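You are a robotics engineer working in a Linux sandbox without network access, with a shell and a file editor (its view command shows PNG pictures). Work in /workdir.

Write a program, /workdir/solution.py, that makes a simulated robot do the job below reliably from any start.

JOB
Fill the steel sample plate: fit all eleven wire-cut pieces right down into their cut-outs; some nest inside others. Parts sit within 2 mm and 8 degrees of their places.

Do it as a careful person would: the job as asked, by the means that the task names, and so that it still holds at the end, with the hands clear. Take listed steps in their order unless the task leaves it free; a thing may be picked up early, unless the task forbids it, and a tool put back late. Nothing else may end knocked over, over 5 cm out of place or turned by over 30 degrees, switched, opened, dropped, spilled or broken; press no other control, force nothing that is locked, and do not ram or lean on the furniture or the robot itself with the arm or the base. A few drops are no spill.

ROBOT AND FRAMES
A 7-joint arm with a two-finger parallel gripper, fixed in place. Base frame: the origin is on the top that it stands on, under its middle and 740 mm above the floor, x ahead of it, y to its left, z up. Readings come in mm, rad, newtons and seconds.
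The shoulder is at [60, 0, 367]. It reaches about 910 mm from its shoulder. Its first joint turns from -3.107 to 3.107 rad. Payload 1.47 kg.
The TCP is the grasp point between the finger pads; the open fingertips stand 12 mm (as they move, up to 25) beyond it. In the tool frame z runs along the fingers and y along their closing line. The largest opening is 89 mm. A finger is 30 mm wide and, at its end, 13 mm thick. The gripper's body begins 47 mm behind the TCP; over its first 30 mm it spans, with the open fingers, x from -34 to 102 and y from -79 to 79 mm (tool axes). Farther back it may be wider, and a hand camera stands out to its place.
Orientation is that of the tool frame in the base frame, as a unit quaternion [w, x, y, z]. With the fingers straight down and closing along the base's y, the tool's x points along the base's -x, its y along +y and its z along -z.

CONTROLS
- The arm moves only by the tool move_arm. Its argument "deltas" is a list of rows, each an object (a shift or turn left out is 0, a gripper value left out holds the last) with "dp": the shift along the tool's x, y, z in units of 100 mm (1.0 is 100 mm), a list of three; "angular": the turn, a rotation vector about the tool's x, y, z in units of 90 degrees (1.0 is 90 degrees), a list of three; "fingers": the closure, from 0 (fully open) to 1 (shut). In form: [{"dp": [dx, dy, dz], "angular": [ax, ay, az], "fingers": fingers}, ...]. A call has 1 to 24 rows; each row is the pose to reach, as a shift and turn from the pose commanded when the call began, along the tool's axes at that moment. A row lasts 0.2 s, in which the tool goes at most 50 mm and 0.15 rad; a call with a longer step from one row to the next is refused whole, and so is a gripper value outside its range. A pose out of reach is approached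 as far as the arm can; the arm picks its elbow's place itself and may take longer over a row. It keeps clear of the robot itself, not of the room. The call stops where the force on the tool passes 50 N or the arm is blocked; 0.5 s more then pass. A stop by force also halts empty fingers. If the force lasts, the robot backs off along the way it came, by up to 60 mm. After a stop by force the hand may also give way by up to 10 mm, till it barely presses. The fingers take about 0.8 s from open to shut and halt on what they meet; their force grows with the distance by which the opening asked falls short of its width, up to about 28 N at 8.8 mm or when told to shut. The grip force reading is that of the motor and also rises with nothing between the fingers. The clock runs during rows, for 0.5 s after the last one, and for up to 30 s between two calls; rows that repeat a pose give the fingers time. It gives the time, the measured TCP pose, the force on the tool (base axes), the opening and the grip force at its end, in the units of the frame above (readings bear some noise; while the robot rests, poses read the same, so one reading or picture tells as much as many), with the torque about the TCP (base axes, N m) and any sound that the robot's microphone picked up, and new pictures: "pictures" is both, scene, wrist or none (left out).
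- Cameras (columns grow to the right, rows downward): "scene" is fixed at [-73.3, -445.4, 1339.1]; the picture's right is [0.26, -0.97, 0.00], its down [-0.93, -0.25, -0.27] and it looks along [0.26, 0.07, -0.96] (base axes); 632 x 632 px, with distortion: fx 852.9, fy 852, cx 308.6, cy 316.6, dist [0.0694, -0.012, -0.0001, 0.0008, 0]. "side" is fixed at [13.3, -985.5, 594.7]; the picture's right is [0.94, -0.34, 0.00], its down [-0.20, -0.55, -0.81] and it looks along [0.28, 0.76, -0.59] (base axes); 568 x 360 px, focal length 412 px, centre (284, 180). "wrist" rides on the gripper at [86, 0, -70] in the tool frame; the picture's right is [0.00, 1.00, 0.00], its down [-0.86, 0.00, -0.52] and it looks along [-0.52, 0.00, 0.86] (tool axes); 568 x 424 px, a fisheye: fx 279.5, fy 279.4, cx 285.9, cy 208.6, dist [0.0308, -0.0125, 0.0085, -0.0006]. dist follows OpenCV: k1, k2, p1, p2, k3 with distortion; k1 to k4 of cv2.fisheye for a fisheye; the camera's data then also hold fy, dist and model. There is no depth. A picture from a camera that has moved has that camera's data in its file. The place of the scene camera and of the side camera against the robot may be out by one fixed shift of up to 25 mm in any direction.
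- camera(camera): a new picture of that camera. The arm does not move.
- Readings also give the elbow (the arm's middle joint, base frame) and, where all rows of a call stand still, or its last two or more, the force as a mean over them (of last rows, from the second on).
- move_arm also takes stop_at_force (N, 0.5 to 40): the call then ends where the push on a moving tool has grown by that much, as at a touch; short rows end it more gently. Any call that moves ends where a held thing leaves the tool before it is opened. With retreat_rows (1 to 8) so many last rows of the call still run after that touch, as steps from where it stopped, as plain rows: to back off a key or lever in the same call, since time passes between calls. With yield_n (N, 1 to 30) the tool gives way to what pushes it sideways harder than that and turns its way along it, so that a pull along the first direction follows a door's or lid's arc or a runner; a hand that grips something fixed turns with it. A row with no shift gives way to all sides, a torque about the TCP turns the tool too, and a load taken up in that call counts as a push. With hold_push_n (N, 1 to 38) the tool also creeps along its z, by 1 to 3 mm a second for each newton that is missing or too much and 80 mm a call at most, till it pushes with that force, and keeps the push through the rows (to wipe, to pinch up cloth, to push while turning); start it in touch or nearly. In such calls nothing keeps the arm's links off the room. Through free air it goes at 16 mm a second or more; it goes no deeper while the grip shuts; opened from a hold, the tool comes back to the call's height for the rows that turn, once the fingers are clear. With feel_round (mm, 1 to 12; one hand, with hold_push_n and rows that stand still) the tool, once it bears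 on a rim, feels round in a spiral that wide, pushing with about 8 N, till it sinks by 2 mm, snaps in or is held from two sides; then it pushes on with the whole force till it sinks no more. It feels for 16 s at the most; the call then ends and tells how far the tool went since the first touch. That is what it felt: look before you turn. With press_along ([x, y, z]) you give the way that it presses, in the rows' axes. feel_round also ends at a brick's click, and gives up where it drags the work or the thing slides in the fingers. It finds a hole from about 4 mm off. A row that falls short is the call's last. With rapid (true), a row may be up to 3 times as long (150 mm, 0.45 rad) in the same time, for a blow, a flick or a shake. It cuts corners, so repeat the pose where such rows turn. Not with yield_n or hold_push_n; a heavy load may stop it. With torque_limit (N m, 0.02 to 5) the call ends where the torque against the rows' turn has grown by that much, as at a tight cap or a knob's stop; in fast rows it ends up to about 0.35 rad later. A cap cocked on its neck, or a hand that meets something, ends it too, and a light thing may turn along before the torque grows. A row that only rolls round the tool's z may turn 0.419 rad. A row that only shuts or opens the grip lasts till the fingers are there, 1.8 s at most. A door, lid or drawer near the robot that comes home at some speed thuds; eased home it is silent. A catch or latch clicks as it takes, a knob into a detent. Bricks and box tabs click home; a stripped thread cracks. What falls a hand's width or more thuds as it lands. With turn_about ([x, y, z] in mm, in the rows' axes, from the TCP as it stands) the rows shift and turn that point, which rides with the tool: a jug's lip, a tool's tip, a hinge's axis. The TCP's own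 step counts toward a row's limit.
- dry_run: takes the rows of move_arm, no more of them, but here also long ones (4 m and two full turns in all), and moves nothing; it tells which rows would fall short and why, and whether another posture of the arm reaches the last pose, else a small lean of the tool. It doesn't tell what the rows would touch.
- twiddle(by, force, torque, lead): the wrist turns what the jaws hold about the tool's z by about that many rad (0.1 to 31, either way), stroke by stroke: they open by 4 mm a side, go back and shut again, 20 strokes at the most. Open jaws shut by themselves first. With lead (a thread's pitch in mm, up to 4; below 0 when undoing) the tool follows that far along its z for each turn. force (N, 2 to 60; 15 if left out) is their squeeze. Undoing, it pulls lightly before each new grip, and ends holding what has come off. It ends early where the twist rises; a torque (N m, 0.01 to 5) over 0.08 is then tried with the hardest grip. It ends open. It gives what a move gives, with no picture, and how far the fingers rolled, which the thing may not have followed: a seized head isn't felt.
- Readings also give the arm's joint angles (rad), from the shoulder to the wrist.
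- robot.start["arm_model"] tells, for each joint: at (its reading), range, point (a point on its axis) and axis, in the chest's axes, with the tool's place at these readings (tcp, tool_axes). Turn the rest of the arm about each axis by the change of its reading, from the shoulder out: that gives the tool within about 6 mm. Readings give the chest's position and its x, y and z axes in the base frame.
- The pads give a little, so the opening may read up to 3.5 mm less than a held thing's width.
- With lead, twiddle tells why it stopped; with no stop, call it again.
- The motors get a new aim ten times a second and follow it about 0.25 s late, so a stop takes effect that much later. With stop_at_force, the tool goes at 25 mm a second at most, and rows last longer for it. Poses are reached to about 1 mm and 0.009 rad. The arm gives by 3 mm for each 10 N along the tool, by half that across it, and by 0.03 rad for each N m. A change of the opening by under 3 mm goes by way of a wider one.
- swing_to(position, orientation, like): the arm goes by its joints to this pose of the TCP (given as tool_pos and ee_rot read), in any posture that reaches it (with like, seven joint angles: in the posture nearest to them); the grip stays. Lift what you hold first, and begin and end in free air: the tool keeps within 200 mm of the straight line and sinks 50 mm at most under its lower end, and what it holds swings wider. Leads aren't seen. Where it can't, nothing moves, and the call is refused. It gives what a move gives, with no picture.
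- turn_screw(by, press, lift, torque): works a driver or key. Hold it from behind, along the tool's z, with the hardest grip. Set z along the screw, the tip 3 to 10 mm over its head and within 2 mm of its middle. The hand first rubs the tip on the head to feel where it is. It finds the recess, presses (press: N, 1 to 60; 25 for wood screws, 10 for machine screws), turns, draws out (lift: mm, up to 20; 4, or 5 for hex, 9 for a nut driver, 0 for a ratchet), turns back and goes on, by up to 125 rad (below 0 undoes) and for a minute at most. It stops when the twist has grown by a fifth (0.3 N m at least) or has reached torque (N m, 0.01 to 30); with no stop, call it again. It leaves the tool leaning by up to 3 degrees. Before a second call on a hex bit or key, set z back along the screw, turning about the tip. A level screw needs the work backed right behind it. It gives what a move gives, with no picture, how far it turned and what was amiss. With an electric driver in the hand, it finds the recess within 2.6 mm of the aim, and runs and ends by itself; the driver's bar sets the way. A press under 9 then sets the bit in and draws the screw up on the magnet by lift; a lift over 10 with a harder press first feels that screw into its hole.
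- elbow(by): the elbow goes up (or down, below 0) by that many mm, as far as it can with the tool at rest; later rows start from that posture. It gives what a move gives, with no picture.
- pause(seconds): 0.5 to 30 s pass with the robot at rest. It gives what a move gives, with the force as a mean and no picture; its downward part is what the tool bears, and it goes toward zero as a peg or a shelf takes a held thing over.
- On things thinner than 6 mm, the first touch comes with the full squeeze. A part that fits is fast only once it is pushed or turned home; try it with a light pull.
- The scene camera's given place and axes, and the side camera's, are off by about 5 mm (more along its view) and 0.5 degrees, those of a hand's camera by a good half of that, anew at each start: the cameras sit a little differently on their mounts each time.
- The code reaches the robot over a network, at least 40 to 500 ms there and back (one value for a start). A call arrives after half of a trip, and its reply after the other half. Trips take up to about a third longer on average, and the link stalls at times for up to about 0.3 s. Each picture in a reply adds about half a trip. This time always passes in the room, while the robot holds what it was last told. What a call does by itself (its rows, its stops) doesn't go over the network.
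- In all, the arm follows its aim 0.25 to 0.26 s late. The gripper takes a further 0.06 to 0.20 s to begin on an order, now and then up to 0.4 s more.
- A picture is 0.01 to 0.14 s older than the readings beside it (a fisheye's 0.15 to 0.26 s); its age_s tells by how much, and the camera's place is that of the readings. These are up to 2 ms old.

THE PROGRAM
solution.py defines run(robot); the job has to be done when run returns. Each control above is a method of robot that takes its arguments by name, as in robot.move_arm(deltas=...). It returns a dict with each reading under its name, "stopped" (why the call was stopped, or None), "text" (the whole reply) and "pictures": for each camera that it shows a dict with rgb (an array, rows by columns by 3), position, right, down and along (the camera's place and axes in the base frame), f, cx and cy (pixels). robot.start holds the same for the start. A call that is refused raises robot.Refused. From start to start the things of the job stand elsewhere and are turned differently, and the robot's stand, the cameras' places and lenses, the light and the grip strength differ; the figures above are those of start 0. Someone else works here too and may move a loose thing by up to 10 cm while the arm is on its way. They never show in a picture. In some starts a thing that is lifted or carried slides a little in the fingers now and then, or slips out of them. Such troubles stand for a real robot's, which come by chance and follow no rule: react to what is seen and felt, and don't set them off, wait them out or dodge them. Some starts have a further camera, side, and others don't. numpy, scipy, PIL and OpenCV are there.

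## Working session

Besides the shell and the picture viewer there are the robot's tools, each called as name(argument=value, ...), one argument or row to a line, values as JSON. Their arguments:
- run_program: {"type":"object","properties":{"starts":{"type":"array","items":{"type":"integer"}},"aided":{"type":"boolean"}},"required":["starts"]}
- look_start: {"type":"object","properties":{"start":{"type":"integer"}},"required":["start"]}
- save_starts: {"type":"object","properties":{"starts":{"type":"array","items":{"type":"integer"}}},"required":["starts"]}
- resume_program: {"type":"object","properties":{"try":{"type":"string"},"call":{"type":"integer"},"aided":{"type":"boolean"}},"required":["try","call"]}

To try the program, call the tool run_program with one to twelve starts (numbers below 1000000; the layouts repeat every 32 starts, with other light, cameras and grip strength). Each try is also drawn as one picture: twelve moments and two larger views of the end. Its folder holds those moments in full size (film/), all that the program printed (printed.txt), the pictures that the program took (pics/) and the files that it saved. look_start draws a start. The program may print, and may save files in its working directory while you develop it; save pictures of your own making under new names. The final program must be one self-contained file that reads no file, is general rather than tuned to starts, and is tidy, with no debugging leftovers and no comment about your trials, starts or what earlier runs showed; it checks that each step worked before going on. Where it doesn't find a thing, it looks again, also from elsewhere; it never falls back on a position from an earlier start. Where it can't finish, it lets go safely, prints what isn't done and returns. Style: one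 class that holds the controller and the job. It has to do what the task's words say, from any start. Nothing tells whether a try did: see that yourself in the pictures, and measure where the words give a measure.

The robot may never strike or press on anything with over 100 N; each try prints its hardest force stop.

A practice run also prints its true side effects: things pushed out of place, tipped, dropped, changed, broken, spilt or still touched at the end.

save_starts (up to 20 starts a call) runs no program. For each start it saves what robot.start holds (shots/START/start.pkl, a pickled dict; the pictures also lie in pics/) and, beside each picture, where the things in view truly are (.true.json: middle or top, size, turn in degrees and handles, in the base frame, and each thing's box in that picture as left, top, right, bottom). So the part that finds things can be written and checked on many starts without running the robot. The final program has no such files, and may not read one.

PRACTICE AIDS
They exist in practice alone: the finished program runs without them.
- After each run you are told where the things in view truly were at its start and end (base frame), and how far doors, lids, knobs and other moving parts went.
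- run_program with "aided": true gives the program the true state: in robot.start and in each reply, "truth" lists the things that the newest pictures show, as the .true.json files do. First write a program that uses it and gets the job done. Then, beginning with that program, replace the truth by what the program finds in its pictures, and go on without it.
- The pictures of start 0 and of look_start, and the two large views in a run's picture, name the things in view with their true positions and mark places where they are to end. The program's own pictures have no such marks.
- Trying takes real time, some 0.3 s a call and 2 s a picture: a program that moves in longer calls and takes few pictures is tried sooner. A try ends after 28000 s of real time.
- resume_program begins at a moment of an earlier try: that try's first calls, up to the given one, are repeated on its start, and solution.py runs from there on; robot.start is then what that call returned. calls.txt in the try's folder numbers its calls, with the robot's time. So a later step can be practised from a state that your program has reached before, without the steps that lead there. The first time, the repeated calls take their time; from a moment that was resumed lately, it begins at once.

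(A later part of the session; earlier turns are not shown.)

```bash
cd /workdir; d=$(ls -d runs/*|tail -1); echo $d; cut -c1-330 $d/printed.txt | head -48
```

```text
runs/007_start0
[ 335.14 -329.9    22.  ] 1.5675593443064426 [ 3.04  0.12 -0.44] [ 1.41 -3.04  7.42] 0.7186140774570985
{'stopped': None, 'text': 'would fall short: row 2 (row 2: the arm is stretched; short by 632.0 mm and 0.0 rad; no clear posture reaches the last pose from here)', 'would fall short': 'row 2 (row 2: the arm is stretched; short by 632.0 mm and 0.0 rad; no clear posture reaches the last pose from here)', 'truth': [{'name': 'gear',
square block [ 284.81 -167.91   21.  ] 0.8457621971060563
grip 46.0 27.9 [-0.6, -0.6, -0.3]
   hand lift flat [-0.46  0.12  0.  ] [-0.    0.   -0.12] 0.83 free [-0.49  0.11  0.08] [ 0.26  0.23 -0.04] 0.83 [0.11, -0.19, -0.59]
   hand above flat [-1.49 -0.19  0.  ] [-0.   -0.   -0.98] 0.27 free [-1.38 -0.81  0.13] [0.56 2.01 0.72] 0.24 [0.11, 0.3, -0.04]
  try 0 0 0 start err [-0.92  0.17  0.08] ok True end [  0.18  -0.43 -11.42] F [0.9, -0.2, 0.3] [-0.01, 0.02, 0.01] 0.1
   hand after flat [ 2.51  0.35 -0.01] [-0.   -0.   -1.39] 0.39 free [ 3.05  0.96 -0.64] [-4.26  3.33 -2.49] 0.43 [-0.12, 0.07, 0.09]
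  try 0.8 0 0 start err [ 0.11 -0.64  0.25] ok True end [  0.01  -0.24 -11.85] F [0.4, -0.4, -0.3] [-0.01, 0.01, -0.01] 0.1
   hand after flat [-2.24  0.13  0.  ] [0.   0.   1.29] 0.26 free [-2.15  0.32  0.11] [-1.94  2.26  0.34] 0.27 [-0.27, 0.18, 0.3]
  try 0 0.8 0 start err [ 0.09 -0.14 -0.06] ok True end [  0.19  -0.24 -11.76] F [0.2, -0.1, 0.2] [-0.02, 0.0, 0.02] 0.1
   hand after flat [-0.5  -1.39  0.  ] [0.01 0.   2.98] 0.27 free [ 0.86 -1.32 -2.51] [5.67 0.91 4.69] 0.27 [0.14, 0.06, -0.07]
  try 1.4 0 0 start err [-0.21 -0.54  0.29] ok True end [ -0.51   0.66 -12.01] F [0.7, 0.9, 0.2] [0.01, 0.02, 0.04] 0.1
   hand after flat [-0.4  -0.41  0.  ] [0.   0.   0.39] 0.24 free [-0.99 -2.    1.03] [ 6.98 -1.59  6.2 ] 0.29 [-0.12, 0.07, -0.11]
  try 0 -1.4 0 start err [-0.29  0.9   0.25] ok True end [  0.51   0.1  -11.15] F [0.0, 1.4, 0.9] [0.0, -0.01, 0.01] 0.1
   hand after flat [-1.19  1.44  0.  ] [-0.   -0.   -1.77] 0.21 free [ 0.11  1.51 -2.46] [-0.43 -1.7  -2.13] 0.22 [0.14, -0.13, 0.2]
  try 0 0 2 start err [-0.34 -0.6   1.03] ok True end [ -0.34  -0.3  -11.17] F [-0.1, 0.4, 0.5] [0.01, 0.04, -0.03] 0.1
   hand after flat [-0.8  -1.14  0.  ] [0.   0.   1.61] 0.25 free [ 3.32 -2.59 -6.34] [5.42 0.1  5.51] 0.27 [0.13, 0.02, 0.18]
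  try 0 0 -4 start err [0.16 0.53 0.63] ok True end [ -1.14  -0.17 -10.27] F [0.1, -0.6, 0.3] [-0.01, 0.0, 0.02] 0.1
   hand after flat [ 0.09 -1.34  0.  ] [0.02 0.01 9.53] 0.26 free [ 0.62 -1.22 -0.61] [-1.77  3.77  9.73] 0.28 [0.06, 0.29, 0.17]
  try -2 0 0 start err [ 0.44  0.68 -0.14] ok True end [  0.34   0.88 -11.14] F [-0.1, -0.4, 0.2] [-0.04, -0.02, 0.02] 0.1
   hand after flat [-0.57  1.14  0.  ] [ 0.   -0.    2.97] 0.28 free [ 1.32  0.48 -2.57] [6.35 2.12 6.83] 0.36 [-0.18, 0.03, -0.01]
  try 0 2.5 0 start err [ 0.02  0.53 -0.22] ok True end [ -0.18  -0.47 -11.72] F [0.4, 0.7, 0.6] [-0.02, -0.01, 0.0] 0.1
   hand after flat [ 0.33 -1.46 -0.  ] [ 0.   -0.    1.13] 0.28 free [ 3.2  -2.36 -4.94] [ 4.86 -4.45  4.48] 0.25 [0.03, -0.11, -0.16]
  try 0 0 0 start err [-0.94 -0.08 -0.5 ] ok True end [  0.06   0.52 -11.4 ] F [-0.1, 0.3, -0.4] [-0.02, 0.01, 0.03] 0.1
flatted disc [ 317.75 -517.07   21.  ] 0.8915022122160059
grip 22.1 28.4 [-1.0, -1.3, 0.1]
   hand lift flat [-0.34 -0.11 -0.  ] [ 0.    0.   -0.56] 0.99 free [ 0.19 -0.24 -0.61] [0.89 0.06 1.22] 0.99 [0.5, 0.08, -0.72]
   hand above flat [ 0.32  0.05 -0.  ] [-0.    0.   -0.67] 0.88 free [ 0.95  0.   -0.62] [0.62 1.66 0.57] 0.97 [0.13, 0.08, -1.03]
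  try 0 0 0 start err [-0.16  0.06  0.26] ok False end [-0.66 -0.24 -1.54] F [-0.6, 0.6, 0.6] [0.01, 0.06, 0.02] 22.1
     feel end [ -1.06   0.06 -10.24] F [-0.6, 0.1, 2.1] 159.3 stopped in row 3: it sank and bears again, or is held from two sides; the commanded pose is now the measured one
   hand after flat [-0.15  0.05 -0.  ] [ 0.01 -0.   -1.62] 0.85 free [ 0.68  0.01 -0.88] [ 0.93  1.43 -0.39] 0.90 [-0.05, 0.1, -1.01]
  try 0.8 0 0 start err [ 0.19 -0.17  0.57] ok True end [ -0.91  -0.27 -10.33] F [-5.8, 0.5, 4.5] [-0.03, 0.11, 0.06] 22.1
   hand after flat [ 0.01 -0.1  -0.  ] [-0.   -0.    1.72] 0.90 free [ 0.78 -0.2  -0.84] [1.26 1.29 3.71] 0.97 [0.37, -0.23, -1.06]
  try 0 0.8 0 start err [-0.11  0.73  0.08] ok True end [  0.29  -0.17 -10.12] F [-0.9, 0.2, 2.0] [0.01, 0.04, 0.03] 22.1
   hand after flat [-0.08 -0.   -0.  ] [ 0.    0.   -0.26] 0.82 free [ 1.23 -0.41 -1.29] [2.05 1.64 4.  ] 0.88 [-0.11, 0.26, -0.95]
  try 1.4 0 0 start err [ 0.21 -0.45  0.44] ok True end [ -0.39  -1.15 -10.36] F [-2.7, 0.9, 3.3] [-0.02, 0.04, -0.02] 22.1
   hand after flat [0.09 0.03 0.  ] [-0.   -0.    0.45] 0.90 free [ 0.88 -0.07 -0.86] [1.19 1.42 2.49] 0.97 [0.06, 0.12, -0.89]
  try 0 -1.4 0 start err [ 0.25 -0.06  0.17] ok False end [ 0.75 -0.26 -0.33] F [0.4, -1.3, -0.1] [0.01, -0.03, -0.02] 22.1
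     feel end [ -2.35   0.34 -10.23] F [0.2, -0.5, 1.2] 192.7 stopped in row 3: it sank and bears again, or is held from two sides; the commanded pose is now the measured one
   hand after flat [-0.15  0.07 -0.  ] [ 0.01 -0.   -1.29] 0.82 free [ 0.58  0.13 -0.77] [ 0.38  1.46 -0.66] 0.89 [0.01, 0.15, -0.98]
  try 0 0 2 start err [ 0.11 -0.19 -0.91] ok False end [-0.29 -0.19 -1.61] F [0.1, 0.2, 0.8] [0.02, -0.01, -0.02] 22.1
     feel end [ -0.89   0.51 -10.81] F [-0.3, 0.6, 1.7] 202.0 stopped in row 3: it sank and bears again, or is held from two sides; the commanded pose is now the measured one
   hand after flat [-0.36  0.05 -0.  ] [ 0.01 -0.01 -2.31] 0.70 free [ 1.   -0.01 -1.47] [-0.35  1.17 -3.45] 0.90 [0.19, 0.01, -0.98]
  try 0 0 -4 start err [ 0.5   0.57 -0.36] ok False end [ 1.   -0.13 -1.06] F [-0.8, -0.1, 1.0] [0.02, -0.03, -0.02] 22.1
     feel end [-2.8  -1.03 -4.26] F [0.2, 0.2, 0.2] 216.3 stopped in row 3: it sank and bears again, or is held from two sides; the commanded pose is now the measured one
   hand after flat [-0.42  0.5  -0.01] [-0.24 -0.37 -9.09] 0.60 free [ 0.89 -0.48 -1.96] [ 3.1  -1.38  3.43] 0.93 [0.05, -0.07, -0.86]
  try -2 0 0 start err [-0.55 -0.79  0.6 ] ok False end [ 0.75 -0.89 -2.1 ] F [-1.3, -0.2, 0.6] [0.02, 0.0, 0.03] 22.1
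```

```bash
cd /workdir && ls -la . src dev runs | head -100 && cat src/10_geom.py
```

```text
.:
total 68
drwxr-xr-x  9 agent agent  4096 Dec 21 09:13 .
drwxr-xr-x 22 root  root   4096 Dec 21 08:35 ..
drwxr-xr-x  2 agent agent  4096 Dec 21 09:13 __pycache__
drwxr-xr-x  2 agent agent  4096 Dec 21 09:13 dev
drwxr-xr-x  2 agent agent  4096 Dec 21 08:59 pics
drwxr-xr-x  7 agent agent  4096 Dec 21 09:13 runs
drwxr-xr-x 42 agent agent  4096 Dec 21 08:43 shots
-rw-r--r--  1 agent agent 26640 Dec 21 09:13 solution.py
drwxr-xr-x  2 agent agent  4096 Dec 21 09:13 src
drwxr-xr-x  3 agent agent  4096 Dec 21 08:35 start0
-rw-r--r--  1 agent agent   976 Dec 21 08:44 tab.py

dev:
total 64
drwxr-xr-x 2 agent agent 4096 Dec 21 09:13 .
drwxr-xr-x 9 agent agent 4096 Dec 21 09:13 ..
-rwxr-xr-x 1 agent agent  156 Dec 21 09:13 build.sh
-rw-r--r-- 1 agent agent  741 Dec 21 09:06 cam.py
-rw-r--r-- 1 agent agent 1142 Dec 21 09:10 core.py
-rw-r--r-- 1 agent agent 4229 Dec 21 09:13 exp1.py
-rw-r--r-- 1 agent agent 1400 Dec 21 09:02 kin.py
-rw-r--r-- 1 agent agent  440 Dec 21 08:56 mont.py
-rw-r--r-- 1 agent agent 2535 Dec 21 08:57 ortho.py
-rw-r--r-- 1 agent agent  748 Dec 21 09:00 ortho2.py
-rw-r--r-- 1 agent agent 2930 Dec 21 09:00 poly.py
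-rw-r--r-- 1 agent agent 1446 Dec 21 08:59 prof.py
-rw-r--r-- 1 agent agent 1974 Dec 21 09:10 t1.py
-rw-r--r-- 1 agent agent  176 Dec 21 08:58 x0.npy
-rw-r--r-- 1 agent agent 3277 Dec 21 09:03 xbase.py

runs:
total 28
drwxr-xr-x 7 agent agent 4096 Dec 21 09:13 .
drwxr-xr-x 9 agent agent 4096 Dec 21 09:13 ..
drwxr-xr-x 3 agent agent 4096 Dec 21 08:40 002_start1
drwxr-xr-x 4 agent agent 4096 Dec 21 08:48 004_start0
drwxr-xr-x 4 agent agent 4096 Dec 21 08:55 005_start0
drwxr-xr-x 4 agent agent 4096 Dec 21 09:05 006_start0
drwxr-xr-x 4 agent agent 4096 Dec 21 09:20 007_start0

src:
total 36
drwxr-xr-x 2 agent agent  4096 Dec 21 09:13 .
drwxr-xr-x 9 agent agent  4096 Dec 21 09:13 ..
-rw-r--r-- 1 agent agent 11958 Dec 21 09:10 10_geom.py
-rw-r--r-- 1 agent agent  5223 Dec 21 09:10 20_fit.py
-rw-r--r-- 1 agent agent  5230 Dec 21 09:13 50_ctrl.py
"""Fill the steel sample plate with its eleven wire-cut pieces.

Every piece is a chamfered prism of known outline.  The hand camera is
calibrated on the plate, and poses are found by fitting the prisms' edges to
several pictures at once.  Lengths are in mm and angles in rad; a pose is a
4 x 4 matrix in the base frame unless its name says otherwise.
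"""
from types import SimpleNamespace as Record

import cv2
import numpy as np
from scipy import ndimage
from scipy.spatial.transform import Rotation

# ---------------------------------------------------------------- the kit

CHAMFER = 0.8
CLEARANCE = 0.3
POCKET_DEPTH = 12.0
TABLE_Z, BOARD_Z, PLATE_Z = 0.0, 10.0, 28.0
BOARD_HALF = np.array([300.0, 150.0])
PLATE_HALF = np.array([107.5, 65.0])
BOARD_ON_PLATE = (0.0, 55.0)            # where the board's middle is first sought


def repeated(corners, fold):
    """Outline of (radius, degrees) corners, repeated fold times round the axis."""
    polar = np.array([(r, np.radians(a + 360 * k / fold)) for k in range(fold) for r, a in corners])
    return polar[:, :1] * np.c_[np.cos(polar[:, 1]), np.sin(polar[:, 1])]


def mirrored(half):
    """Outline from its right half, given from the bottom to the top."""
    half = np.array(half, float)
    return np.r_[half, half[::-1] * (-1, 1)]


# name: outline, height, rotational symmetry, material, host, place on the host
KIT = {
    "gear": (repeated([(20.4, -12.6), (26.5, -5.5), (26.5, 5.5), (20.4, 12.6)], 8),
             22, 8, "brass", "plate", (-68, 25)),
    "lobed cam": (repeated([(23.3 + 4.2 * np.cos(np.radians(3 * a)), a + 90) for a in range(0, 120, 15)], 3),
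                  22, 3, "blue", "plate", (0, 23)),
    "square block": (mirrored([(17, -23), (23, -17), (23, 17), (17, 23)]),
                     22, 4, "red", "plate", (68, 25)),
    "star": (repeated([(17.5, 85), (17.5, 95), (9.3, 126)], 5),
             22, 5, "copper", "plate", (-75, -37)),
    "tee piece": (mirrored([(6, -14), (6, 5), (15, 5), (15, 15)]),
                  22, 1, "black", "plate", (-25, -37)),
    "fir tree root": (mirrored([(4, -16), (8, -10), (5, -7), (11, -1), (8, 2), (14, 8), (14, 16)]),
                      22, 1, "steel", "plate", (25, -37)),
    "flatted disc": (repeated([(14, a) for a in np.linspace(-35, 215, 17)], 1),
                     22, 1, "brass", "plate", (75, -39)),
    "octagon sleeve": (repeated([(14.5, 22.5)], 8), 32, 8, "steel", "gear", (0, 0)),
    "hexagon": (repeated([(12, 30)], 6), 32, 6, "brass", "lobed cam", (0, 0)),
    "cross": (mirrored([(4.5, -13.5), (4.5, -4.5), (13.5, -4.5), (13.5, 4.5), (4.5, 4.5), (4.5, 13.5)]),
              32, 4, "steel", "square block", (0, 0)),
    "round pin": (repeated([(7, 0)], 24), 42, 24, "copper", "octagon sleeve", (0, 0)),
}

# ---------------------------------------------------------------- the robot

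SHOULDER = np.array([60.0, 0.0, 367.0])
CAMERA_AT = (86.3, 0.0, -70.55)
CAMERA_AXES = ((0, -0.856, -0.517), (1, 0, 0), (0, -0.517, 0.856))
FULL_OPENING = 88.7
FINGER_REACH = ((0, 13, 26, 44, 62, 75, 89), (24.6, 25.2, 24.9, 23.3, 19.9, 16.6, 12.3))
UP = np.array([0.0, 0.0, 1.0])

# ---------------------------------------------------------------- poses


def make_pose(position=(0, 0, 0), turn=(0, 0, 0)):
    """Pose from a position and a rotation vector or matrix."""
    turn = np.array(turn, float)
    pose = np.eye(4)
    pose[:3, :3] = Rotation.from_rotvec(turn).as_matrix() if turn.ndim == 1 else turn
    pose[:3, 3] = position
    return pose


def inverse(pose):
    return make_pose(-pose[:3, :3].T @ pose[:3, 3], pose[:3, :3].T)


def apply(pose, points):
    return np.asarray(points, float) @ pose[:3, :3].T + pose[:3, 3]


def shifted(pose, shift):
    return make_pose(shift) @ pose


def turn_of(pose):
    return Rotation.from_matrix(pose[:3, :3]).as_rotvec()


def yaw_of(pose):
    """Heading of a pose's x axis, taken from its y axis so that pitch leaves it alone."""
    side = pose[:2, 1] * (1 if pose[2, 2] >= 0 else -1)
    return np.arctan2(-side[0], side[1])


def tilt_of(pose):
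    return np.arccos(min(1.0, abs(pose[2, 2])))


def wrap(angle):
    return (angle + np.pi) % (2 * np.pi) - np.pi


def unit(v):
    return v / np.maximum(np.linalg.norm(v, axis=-1, keepdims=True), 1e-9)


def dot(a, b):
    return (a * b).sum(-1)


def with_z(xy, z):
    xy = np.asarray(xy, float)
    return np.concatenate([xy, np.zeros_like(xy[..., :1]) + z], -1)


def hand_down(position, yaw, pitch=0.0):
    """Tool pose with the fingers down, the camera's side at yaw, and pitch lifting that side."""
    return make_pose(position, (0, 0, yaw)) @ make_pose(turn=(np.pi, 0, 0)) @ make_pose(turn=(0, pitch, 0))


# ---------------------------------------------------------------- prisms


def wall_normals(loop):
    along = unit(np.roll(loop, -1, 0) - loop)
    return np.c_[along[:, 1], -along[:, 0]]


def grown(loop, by):
    after = wall_normals(loop)
    before = np.roll(after, 1, 0)
    return loop + by * (before + after) / (1 + dot(before, after))[:, None]


def make_prism(loops, height, spacing, chamfer=CHAMFER):
    """A prism about its middle, with sample points on all its edges.

    A sample has the normals of the two faces that meet there and a point on
    the boundary of each; the two points differ where a chamfer lies between.
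    """
    first, second, along, normal1, normal2, convex, sharp = ([] for _ in range(7))

    def add(*values):
        for store, value in zip((first, second, along, normal1, normal2, convex, sharp), values):
            store.append(value)

    for loop in loops:
        normals = with_z(wall_normals(loop), 0)
        corners = with_z(loop, 0)
        for a, b, normal, before in zip(corners, np.roll(corners, -1, 0), normals, np.roll(normals, 1, 0)):
            length = np.linalg.norm(b - a)
            count = max(1, int(length / spacing))
            for k in range(count):
                point = a + (b - a) * (k + 0.75) / (count + 0.5)
                for end in (UP, -UP):
                    add(point - chamfer * normal + end * height / 2, point + end * (height / 2 - chamfer),
                        (b - a) / length, end, normal, True, True)
            count = max(1, int(height / spacing / 1.5))
            for k in range(count):
                point = a + UP * height * ((k + 1) / (count + 1) - 0.5)
                add(point, point, UP, before, normal, np.cross(before, normal)[2] > 0, before @ normal < 0.85)
    starts = np.concatenate(loops)
    corners = np.r_[with_z(loops[0], height / 2), with_z(loops[0], -height / 2)]
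    return Record(
        loops=loops, height=height, corners=corners, radius=np.linalg.norm(corners, axis=1).max(),
        starts=starts, spans=np.concatenate([np.roll(loop, -1, 0) for loop in loops]) - starts,
        first=np.array(first), second=np.array(second), along=np.array(along), normal1=np.array(normal1),
        normal2=np.array(normal2), convex=np.array(convex), sharp=np.array(sharp))


def cut_outs(host):
    return [(grown(outline, CLEARANCE) + at)[::-1] for outline, _, _, _, owner, at in KIT.values() if owner == host]


def behind_walls(prism, points, eye):
    """Which points (prism frame) a wall of the prism hides from the eye."""
    ray = (eye - points)[:, None]
    gap = prism.starts - points[:, None, :2]
    spans = prism.spans
    det = ray[..., 0] * spans[:, 1] - ray[..., 1] * spans[:, 0] + 1e-12
    on_ray = (gap[..., 0] * spans[:, 1] - gap[..., 1] * spans[:, 0]) / det
    on_wall = (gap[..., 0] * ray[..., 1] - gap[..., 1] * ray[..., 0]) / det
    z = points[:, None, 2] + on_ray * ray[..., 2]
    return ((on_ray > 0) & (on_ray < 1) & (on_wall >= 0) & (on_wall <= 1)
            & (np.abs(z) < prism.height / 2 - CHAMFER / 2)).any(1)


def visible_edges(prism, eye):
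    """Which edge samples an eye (prism frame) sees."""
    middle = (prism.first + prism.second) / 2
    sight = unit(eye - middle)
    facing1, facing2 = dot(sight, prism.normal1), dot(sight, prism.normal2)
    both = (facing1 > 0) & (facing2 > 0) & prism.sharp
    outline = ((facing1 > 0) != (facing2 > 0)) & prism.convex
    # The far edge of a face seen at a grazing angle can't be told from its near edge.
    seen = both | (outline & ((np.maximum(facing1, facing2) > 0.12) | ~prism.sharp))
    outside = middle + 0.6 * unit(prism.normal1 + prism.normal2)
    seen[seen] = ~behind_walls(prism, outside[seen], eye)
    return seen


# ---------------------------------------------------------------- cameras


def project(view, points):
    local = apply(inverse(view.pose), points)
    across = np.maximum(np.hypot(local[..., 0], local[..., 1]), 1e-9)
    k = view.dist
    if view.fisheye:
        angle = np.arctan2(across, local[..., 2])
        sq = np.minimum(angle, 1.4) ** 2
        radius = angle * (1 + sq * (k[0] + sq * (k[1] + sq * (k[2] + sq * k[3]))))
    else:
        slope = across / np.maximum(local[..., 2], 1e-3)
        sq = np.minimum(slope, 1.0) ** 2
        radius = slope * (1 + sq * (k[0] + sq * k[1]))
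    return view.centre + view.focal * local[..., :2] * (radius / across)[..., None]


def sample(image, pixels, mode=cv2.INTER_LINEAR):
    """Values of an image at an array of pixel positions; zero outside it."""
    flat = np.clip(pixels, -1e4, 1e4).reshape(-1, 2).astype(np.float32)
    rows = np.pad(flat, ((0, 256 - len(flat) % 256), (0, 0))).reshape(-1, 256, 2)
    values = cv2.remap(image, rows, None, mode)
    return values.reshape((-1,) + image.shape[2:])[:len(flat)].reshape(pixels.shape[:-1] + image.shape[2:])


def finger_reach(opening):
    return np.interp(opening, *FINGER_REACH)


def hand_boxes(opening):
    """The hand as boxes (low corner, high corner) in the tool frame; the fingers come first."""
    half, tip = opening / 2, finger_reach(opening)
    left = [((-15, half, tip - 22), (15, half + 13, tip)),
            ((-15, half, tip - 42), (15, half + 20, tip - 22)),
            ((-15, max(half - 8, 0), -100), (15, half + 40, tip - 42))]
    right = [((a[0], -b[1], a[2]), (b[0], -a[1], b[2])) for a, b in left]
    rest = [((-36, -52, -150), (36, 52, -47)), ((-64, -20, -130), (-34, 20, -72)),
            ((68, -20, -108), (108, 20, -58)), ((-45, -45, -240), (45, 45, -150))]
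    return np.array([box for pair in zip(left, right) for box in pair] + rest, float)


def box_points(low, high, step):
    """Points on the surface of a box."""
    axes = [np.linspace(a, b, int(np.ceil((b - a) / step)) + 1) for a, b in zip(low, high)]
    grid = np.stack(np.meshgrid(*axes), -1).reshape(-1, 3)
    return grid[((grid == low) | (grid == high)).any(1)]


def make_view(picture, mount=np.eye(4), opening=None):
    """A picture with its camera model; the hand camera's also masks the hand itself."""
    axes = Rotation.from_matrix(np.c_[picture["right"], picture["down"], picture["along"]])
    given = make_pose(picture["position"], axes.as_matrix())
    rgb = np.asarray(picture["rgb"], np.float32)
    view = Record(rgb=rgb, given=given, pose=given @ mount, hand=None, maps={},
                  focal=np.array([picture["f"], picture.get("fy", picture["f"])]),
                  centre=np.array([picture["cx"], picture["cy"]]),
                  dist=picture.get("dist", np.zeros(4)), fisheye=picture.get("model") == "fisheye",
                  valid=np.zeros(rgb.shape[:2], np.uint8))
    view.valid[3:-3, 3:-3] = 1
    if opening is not None:
        view.hand = given @ inverse(make_pose(CAMERA_AT, Rotation.from_matrix(CAMERA_AXES).as_matrix()))
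        rows, columns = np.indices(view.valid.shape)
        view.valid[np.hypot(columns - view.centre[0], rows - view.centre[1]) > 1.03 * view.focal[0]] = 0
        for low, high in hand_boxes(opening)[:7]:
            outline = project(view, apply(view.hand, box_points(low, high, 20)))
            cv2.fillConvexPoly(view.valid, cv2.convexHull(np.round(outline).astype(np.int32)), 0)
        view.valid = cv2.erode(view.valid, np.ones((3, 3), np.uint8))
    return view
```

```bash
cd /workdir && cat src/20_fit.py src/50_ctrl.py dev/build.sh dev/core.py dev/exp1.py
```

```text
# ---------------------------------------------------------------- edge fitting

EDGE_BLUR = 0.8             # px
PROFILE_STEP = 0.25         # px


def edge_evidence(view, prism, pose, reach, others=()):
    """Scan the picture across each visible edge sample of a prism.

    Returns the samples' places, the pixel shift per mm that they move, and for
    shifts of up to reach pixels how well an edge (a double one at a chamfer) fits.
    """
    eye = apply(inverse(pose), view.pose[:3, 3])
    seen = visible_edges(prism, eye)
    first, second = prism.first[seen], prism.second[seen]
    normal1, normal2 = prism.normal1[seen], prism.normal2[seen]
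    sight = eye - first
    hidden = dot(sight, normal1 + normal2) < 0
    second = np.where((hidden & (dot(sight, normal1) > 0))[:, None], first, second)
    first = np.where(hidden[:, None], second, first)
    points = apply(pose, (first + second) / 2)
    pixels = project(view, points)
    slopes = np.stack([project(view, points + 0.1 * axis) - pixels for axis in np.eye(3)], -1) / 0.1
    along = np.einsum("nij,nj->ni", slopes, prism.along[seen] @ pose[:3, :3].T)
    across = unit(np.c_[along[:, 1], -along[:, 0]])
    keep = np.linalg.norm(along, axis=1) > 0.3 * np.linalg.norm(slopes, axis=(1, 2)) / np.sqrt(2)
    for side in (-1, 0, 1):
        keep &= sample(view.valid, pixels + 2.5 * side * across, cv2.INTER_NEAREST) > 0
    for other, other_pose in others:
        into = inverse(other_pose)
        keep &= ~behind_walls(other, apply(into, points), apply(into, view.pose[:3, 3]))
    if not keep.any():
        return None
    points, pixels, along, across = points[keep], pixels[keep], along[keep], across[keep]
    gain = np.einsum("ni,nij->nj", across, slopes[keep])
    half_band = np.abs(dot(gain, (second - first)[keep] @ pose[:3, :3].T)) / 2

    steps, margin = int(reach / PROFILE_STEP), 20
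    offsets = np.arange(-steps - margin, steps + margin + 1) * PROFILE_STEP
    line = pixels[:, None] + offsets[:, None] * across[:, None]
    profile = sum(sample(view.rgb, line + 0.5 * k * along[:, None], cv2.INTER_CUBIC) for k in (-1, 0, 1)) / 3
    level = ndimage.uniform_filter1d(profile.mean(2), 25, axis=1) + 25
    slope = ndimage.gaussian_filter1d(profile, EDGE_BLUR / PROFILE_STEP, axis=1, order=1) / PROFILE_STEP
    slope *= (sample(view.valid, line, cv2.INTER_NEAREST) / level)[..., None]
    rows, columns = np.indices(level.shape)
    band = np.round(half_band / PROFILE_STEP).astype(int)[:, None]
    a, b = (slope[rows, np.clip(columns + s * band, 0, len(offsets) - 1)] for s in (-1, 1))
    overlap = np.minimum(np.exp(-(half_band[:, None] / EDGE_BLUR) ** 2), 0.8)
    explained = (dot(a, a) + dot(b, b) - 2 * overlap * dot(a, b)) / (1 - overlap ** 2)
    peak = ndimage.maximum_filter1d(explained, 25, axis=1) + 1e-9
    fit = peak / (peak + 0.04 ** 2) * np.exp(6 * (explained / peak - 1))
    inside = slice(margin, -margin)
    return Record(points=points, gain=gain, offsets=offsets[inside], fit=fit[:, inside], view=view)


def fit_pose(prism, pose, views, reaches, stiffness=(0,) * 6, others=(), mount=None):
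    """Draw a prism's pose onto the edges in the views, in rounds of shrinking reach (px).

    stiffness holds the shifts and turns (base axes) back; where a mount is given,
    the hand camera's mount is fitted too.  The quality is the share of edges found.
    """
    count = 6 if mount is None else 12
    hold = np.r_[np.array(stiffness, float) + (0.02, 0.02, 0.02, 5, 5, 5), (0.1,) * 3, (2e3,) * 3][:count]
    result = Record(pose=pose, mount=mount, quality=0.0, support=0.0)
    for reach in reaches:
        found = [e for e in (edge_evidence(v, prism, pose, reach, others) for v in views) if e]
        if not found:
            break
        blocks = []
        for e in found:
            block = [e.gain, np.cross(e.points - pose[:3, 3], e.gain)]
            if mount is not None:
                axes, eye = e.view.pose[:3, :3], e.view.pose[:3, 3]
                block += [-e.gain @ axes, -np.cross(e.points - eye, e.gain) @ axes]
            blocks.append(np.hstack(block))
        jacobian, offsets = np.concatenate(blocks), found[0].offsets
        fit = np.concatenate([e.fit for e in found])
        step = np.zeros(count)
        for spread in np.geomspace(reach / 2, max(reach / 5, 0.5), 5):
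            gap = offsets - (jacobian @ step)[:, None]
            near = np.exp(-0.5 * (gap / spread) ** 2)
            mass = dot(near, fit)
            weight = mass / (mass + 0.03 * near.sum(1) + 1e-9)
            pull = dot(near * fit, gap) / (mass + 1e-9)
            normal = jacobian.T @ (jacobian * weight[:, None]) + np.diag(hold)
            step += 1.3 * np.linalg.solve(normal, jacobian.T @ (weight * pull) - hold * step)
        pose = make_pose(pose[:3, 3] + step[:3], make_pose(turn=step[3:6])[:3, :3] @ pose[:3, :3])
        if mount is not None:
            mount = mount @ make_pose(step[6:9], step[9:])
            for view in views:
                view.pose = view.given @ mount
        hits = np.where(np.abs(offsets - (jacobian @ step)[:, None]) < 0.6, fit, 0).max(1)
        result = Record(pose=pose, mount=mount, quality=hits.mean(), support=hits.sum())
    return result


# ---------------------------------------------------------------- the job


class Failed(Exception):
    """A step didn't work out; the message says what was seen or felt."""


class PlateFiller:
    def __init__(self, robot):
        self.robot = robot
        self.reading = robot.start
        self.arm = {key: np.array(value, float) for key, value in robot.start["arm_model"].items()}
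        self.mount = np.eye(4)          # error of the hand camera's mount
        self.bias = np.zeros(3)         # tool place by the pictures less that by the readings
        self.aim = self.tool()          # the pose last commanded
        self.setup_job()

    # ------------------------------------------------------------ arm

    def tool(self):
        w, x, y, z = self.reading["ee_rot"]
        return make_pose(self.reading["tool_pos"] + self.bias, Rotation.from_quat([x, y, z, w]).as_matrix())

    def joints(self):
        return np.array(self.reading["joint angles"], float)

    def forward(self, joints):
        """Tool pose, and a point on each joint's axis with its direction."""
        turns = Rotation.from_rotvec(unit(self.arm["axis"]) * (joints - self.arm["at"])[:, None]).as_matrix()
        turn, shift = np.eye(3), SHOULDER * UP
        points, axes = [], []
        for joint, point, axis in zip(turns, self.arm["point"], self.arm["axis"]):
            points.append(turn @ point + shift)
            axes.append(turn @ axis)
            shift = shift + turn @ (point - joint @ point)
            turn = turn @ joint
        pose = make_pose(turn @ self.arm["tcp"] + shift, turn @ self.arm["tool_axes"].T)
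        return pose, np.array(points), np.array(axes)

    def solve(self, pose, near=None):
        """Joint angles for a tool pose with the elbow up, clear of their limits, or None."""
        if near is None:
            bearing = np.arctan2(*(pose[:2, 3] - 100 * pose[:2, 2] - SHOULDER[:2])[::-1])
            near = np.array([bearing, 0.4, 0, 2.3, 0, 0.5, wrap(bearing - yaw_of(pose))])
        low, high = self.arm["range"].T + np.array([[0.25] * 3 + [0.05] + [0.25] * 3]) * [[1], [-1]]
        joints = np.array(near, float)
        for k in range(40):
            joints = np.clip(joints, low, high)
            now, points, axes = self.forward(joints)
            error = np.r_[pose[:3, 3] - now[:3, 3], 300 * turn_of(pose @ inverse(now))]
            if k > 8 and np.linalg.norm(error) < 0.5:
                return joints if abs(joints[2]) < 0.8 and joints[1] > -0.7 else None
            jacobian = np.r_[np.cross(axes, now[:3, 3] - points).T, 300 * axes.T]
            rest = np.array([0, 0, 30, 0, 6, 0, 0]) * (1 if k < 8 else 0.05)
            step = np.linalg.solve(jacobian.T @ jacobian + np.diag(rest ** 2 + 4),
                                   jacobian.T @ error - rest ** 2 * joints)
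            joints = joints + step * min(1, 0.4 / np.abs(step).max())
        return None

    def send(self, poses, opening=None, **options):
        """One call of move_arm through poses; returns whether it ran to its end."""
        rows = []
        for pose in poses:
            step = inverse(self.aim) @ pose
            rows.append({"dp": (step[:3, 3] / 100).tolist(), "angular": (turn_of(step) / (np.pi / 2)).tolist()})
            if opening is not None:
                rows[-1]["fingers"] = float(np.clip(1 - opening / FULL_OPENING, 0, 1))
        self.reading = self.robot.move_arm(deltas=rows, **options)
        miss = inverse(poses[-1]) @ self.tool()
        arrived = (not self.reading["stopped"] and np.linalg.norm(miss[:3, 3]) < 6
                   and np.linalg.norm(turn_of(miss)) < 0.04)
        self.aim = poses[-1] if arrived else self.tool()
        return arrived

    def move(self, pose, step=35.0, settle=0, opening=None, **options):
        """Straight move in rows of step mm, then settle rows at rest."""
        start = self.aim
        shift, turn = pose[:3, 3] - start[:3, 3], turn_of(inverse(start) @ pose)
        count = int(max(np.linalg.norm(shift) / step, np.linalg.norm(turn) / 0.13)) + 1
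        poses = [shifted(start, shift * k / count) @ make_pose(turn=turn * k / count) for k in range(1, count + 1)]
        poses += [pose] * settle
        return all(self.send(poses[k:k + 24], opening, **options) for k in range(0, len(poses), 24))

    def set_opening(self, opening):
        self.send([self.aim], opening)

    def swing(self, pose, joints):
        x, y, z, w = Rotation.from_matrix(pose[:3, :3]).as_quat().tolist()
        self.reading = self.robot.swing_to(position=(pose[:3, 3] - self.bias).tolist(),
                                           orientation=[w, x, y, z], like=joints.tolist())
        self.aim = self.tool() if self.reading["stopped"] else pose
        return not self.reading["stopped"]

    def look(self):
        """A picture from the hand camera at rest."""
        self.reading = self.robot.pause(seconds=0.5)
        picture = self.robot.camera(camera="wrist")["pictures"]["wrist"]
        view = make_view(picture, self.mount, self.reading["width"])
        change = 0.5 * (view.hand[:3, 3] - self.tool()[:3, 3])
        self.bias = self.bias + change
        self.aim = shifted(self.aim, change)
        return view

#!/bin/bash
# usage: build.sh [extra.py]  -> solution.py
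cd /workdir; cat src/*.py $1 > solution.py; python3 -m py_compile solution.py && wc -l solution.py
import glob
for _f in sorted(glob.glob('/workdir/src/*.py')): exec(compile(open(_f).read(),_f,'exec'))
import pickle,sys,time,json
sys.path.insert(0,'/workdir/dev')
from mont import mont
from cam import things
np.set_printoptions(precision=2,suppress=True,linewidth=200)
def draw(view,prism,pose,size=None,zoom=3,pad=12):
    pts=project(view,apply(pose,prism.corners)); c=(pts.min(0)+pts.max(0))/2; s=size or int(np.ptp(pts,axis=0).max()+2*pad)
    z=zoom if size else zoom*100/s
    M=np.array([[z,0,-z*(c[0]-s/2)],[0,z,-z*(c[1]-s/2)]]); n=int(round(s*z))
    im=cv2.warpAffine(view.rgb*(0.6+0.4*view.valid[...,None]),M,(n,n),flags=cv2.INTER_CUBIC); im=(255*(np.clip(im,0,255)/255)**.7).astype(np.uint8)
    seen=visible_edges(prism,apply(inverse(pose),view.pose[:3,3]))
    for u in project(view,apply(pose,(prism.first+prism.second)[seen]/2)):
        q=M@np.r_[u,1]; cv2.circle(im,(int(round(q[0])),int(round(q[1]))),1,(0,255,0),-1)
    return im
def bbox_mid(name): o=KIT[name][0]; return np.r_[(o.min(0)+o.max(0))/2,0]
def true_pose(t):
    P=make_pose(t['centre'],(0,0,np.radians(t['yaw']))); return P@make_pose(-bbox_mid(t['name']))
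import pickle
BIG=1e6; FLAT=(0,0,BIG,1e12,1e12,0)
np.set_printoptions(precision=2,suppress=True,linewidth=200)
def run(robot):
    PlateFiller.setup_job=lambda s:None
    c=PlateFiller(robot); T={t['name']:t for t in robot.start['truth']['things']} if isinstance(robot.start['truth'],dict) else {t['name']:t for t in robot.start['truth']}
    log=[]
    def go(p,hi=150):
        up=c.aim.copy(); up[2,3]=max(up[2,3],hi); c.move(up)
        t=p.copy(); t[2,3]=max(t[2,3],hi); assert c.swing(t,c.solve(t)); c.move(p)
    plate=make_prism([mirrored([(102.5,-65),(107.5,-60),(107.5,60),(102.5,65)])]+cut_outs('plate'),12,4)
    P=make_pose((335,-330,22),(0,0,np.pi/2)); V=[]
    for xy,yaw,z in (((400,-330),-3.1,150),((335,-400),1.5,110),((300,-280),-1.0,110),((300,-400),0.2,110)):
        go(hand_down((*xy,z),yaw)); V.append(c.look())
    r=fit_pose(plate,P,V,(12,8,5,3,2,2),FLAT,mount=np.eye(4)); P=r.pose; c.mount=r.mount; print(P[:3,3],yaw_of(P),r.mount[:3,3],turn_of(r.mount)*1e3,r.quality)
    print(robot.dry_run(deltas=[{'dp':[0,0,.3]},{'dp':[0,9,.3]}]))
    for name,ang,cen,w,depth in (('square block',0,(0,0),46,9),('flatted disc',0,(0,3),22,9),('gear',22.5,(0,0),50.7,14)):
        o,h,fold,_,_,at=KIT[name]; pr=make_prism([o]+cut_outs(name),h,2.5); t=T[name]
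        X=make_pose(t['centre'],(0,0,np.radians(t['yaw'])))@make_pose(-np.r_[(o.min(0)+o.max(0))/2,0])
        G0=hand_down((*cen,h/2-depth+finger_reach(w)),np.radians(ang))
        opts=[make_pose(turn=(0,0,2*np.pi*k/fold))@G0@make_pose(turn=(0,0,np.pi*j)) for k in range(fold) for j in (0,1)]
        want={'square block':0.0,'flatted disc':-1.4,'gear':0}[name]
        G=min(opts,key=lambda g:abs(wrap(yaw_of(X@g)-want)))
        c.set_opening(w+20)
        g=X@G; v=[]
        go(shifted(g@make_pose((-60,0,0)),(0,0,55))); v.append(c.look())
        c.move(shifted(g,(0,0,40))); v.append(c.look())
        r=fit_pose(pr,X,v,(8,5,3,2,2),FLAT); X=r.pose; print(name,X[:3,3],r.quality)
        c.move(X@G,step=10,stop_at_force=6); c.set_opening(0); c.send([c.aim]*2); print('grip',c.reading['width'],c.reading['grasp_force'],c.reading['wrist_force'])
        H=inverse(c.tool())@X
        c.move(shifted(c.aim,(0,0,40)))
        def inhand(tag,H):
            v=c.look(); log.append((name,tag,v,H))
            r=fit_pose(pr,v.hand@H,[v],(6,4,3,2,2),FLAT); f=fit_pose(pr,r.pose,[v],(4,3,2,2))
            a=inverse(v.hand)@r.pose; b=inverse(v.hand)@f.pose
            print('   hand',tag,'flat',a[:3,3]-H[:3,3],np.degrees(turn_of(a@inverse(H))),'%.2f'%r.quality,'free',b[:3,3]-H[:3,3],np.degrees(turn_of(b@inverse(H))),'%.2f'%f.quality,c.reading['mean force'] if 'mean force' in c.reading else '')
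            return a
        H=inhand('lift',H)
        S=P@make_pose((*at,6+h/2))
        S=min((S@make_pose(turn=(0,0,2*np.pi*k/fold)) for k in range(fold)),key=lambda s:abs(wrap(yaw_of(s@inverse(H))-(-1.5 if fold>1 else 0))))
        go(shifted(S@inverse(H),(0,0,4)),175); H=inhand('above',H)
        for dx,dy,da in ((0,0,0),(.8,0,0),(0,.8,0),(1.4,0,0),(0,-1.4,0),(0,0,2),(0,0,-4),(-2,0,0),(0,2.5,0),(0,0,0)):
            tgt=S@make_pose((dx,dy,0),(0,0,np.radians(da)))@inverse(H)
            c.move(shifted(tgt,(0,0,3)),step=10); e=c.tool()[:3,3]-shifted(tgt,(0,0,3))[:3,3]
            ok=c.move(shifted(c.aim,(0,0,-3-min(12.5,20.5-depth))),step=1.5,stop_at_force=15)
            print('  try',dx,dy,da,'start err',e,'ok',ok,'end',c.tool()[:3,3]-tgt[:3,3],'F',c.reading['wrist_force'],c.reading['wrist_torque'],c.reading['width'])
            if not ok and c.tool()[2,3]-tgt[2,3]>-3:
                c.reading=robot.move_arm(deltas=[{}]*3,hold_push_n=12,feel_round=3); c.aim=c.tool()
                print('     feel end',c.tool()[:3,3]-tgt[:3,3],'F',c.reading['wrist_force'],c.reading['t'],c.reading['text'].split('\n')[-1])
            last=(dx,dy,da)==(0,0,0) and len([1 for l in log if l[0]==name])>3
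            if not last: c.move(shifted(c.aim,(0,0,tgt[2,3]+4-c.tool()[2,3])),step=5); H=inhand('after',H)
        c.set_opening(w+8); c.move(shifted(c.aim,(0,0,50))); v=c.look(); log.append((name,'done',v,H))
    pickle.dump([(a,b,{k:(x.astype(np.uint8) if k=='rgb' else x) for k,x in vars(v).items()},H) for a,b,v,H in log],open('log.pkl','wb'))
```

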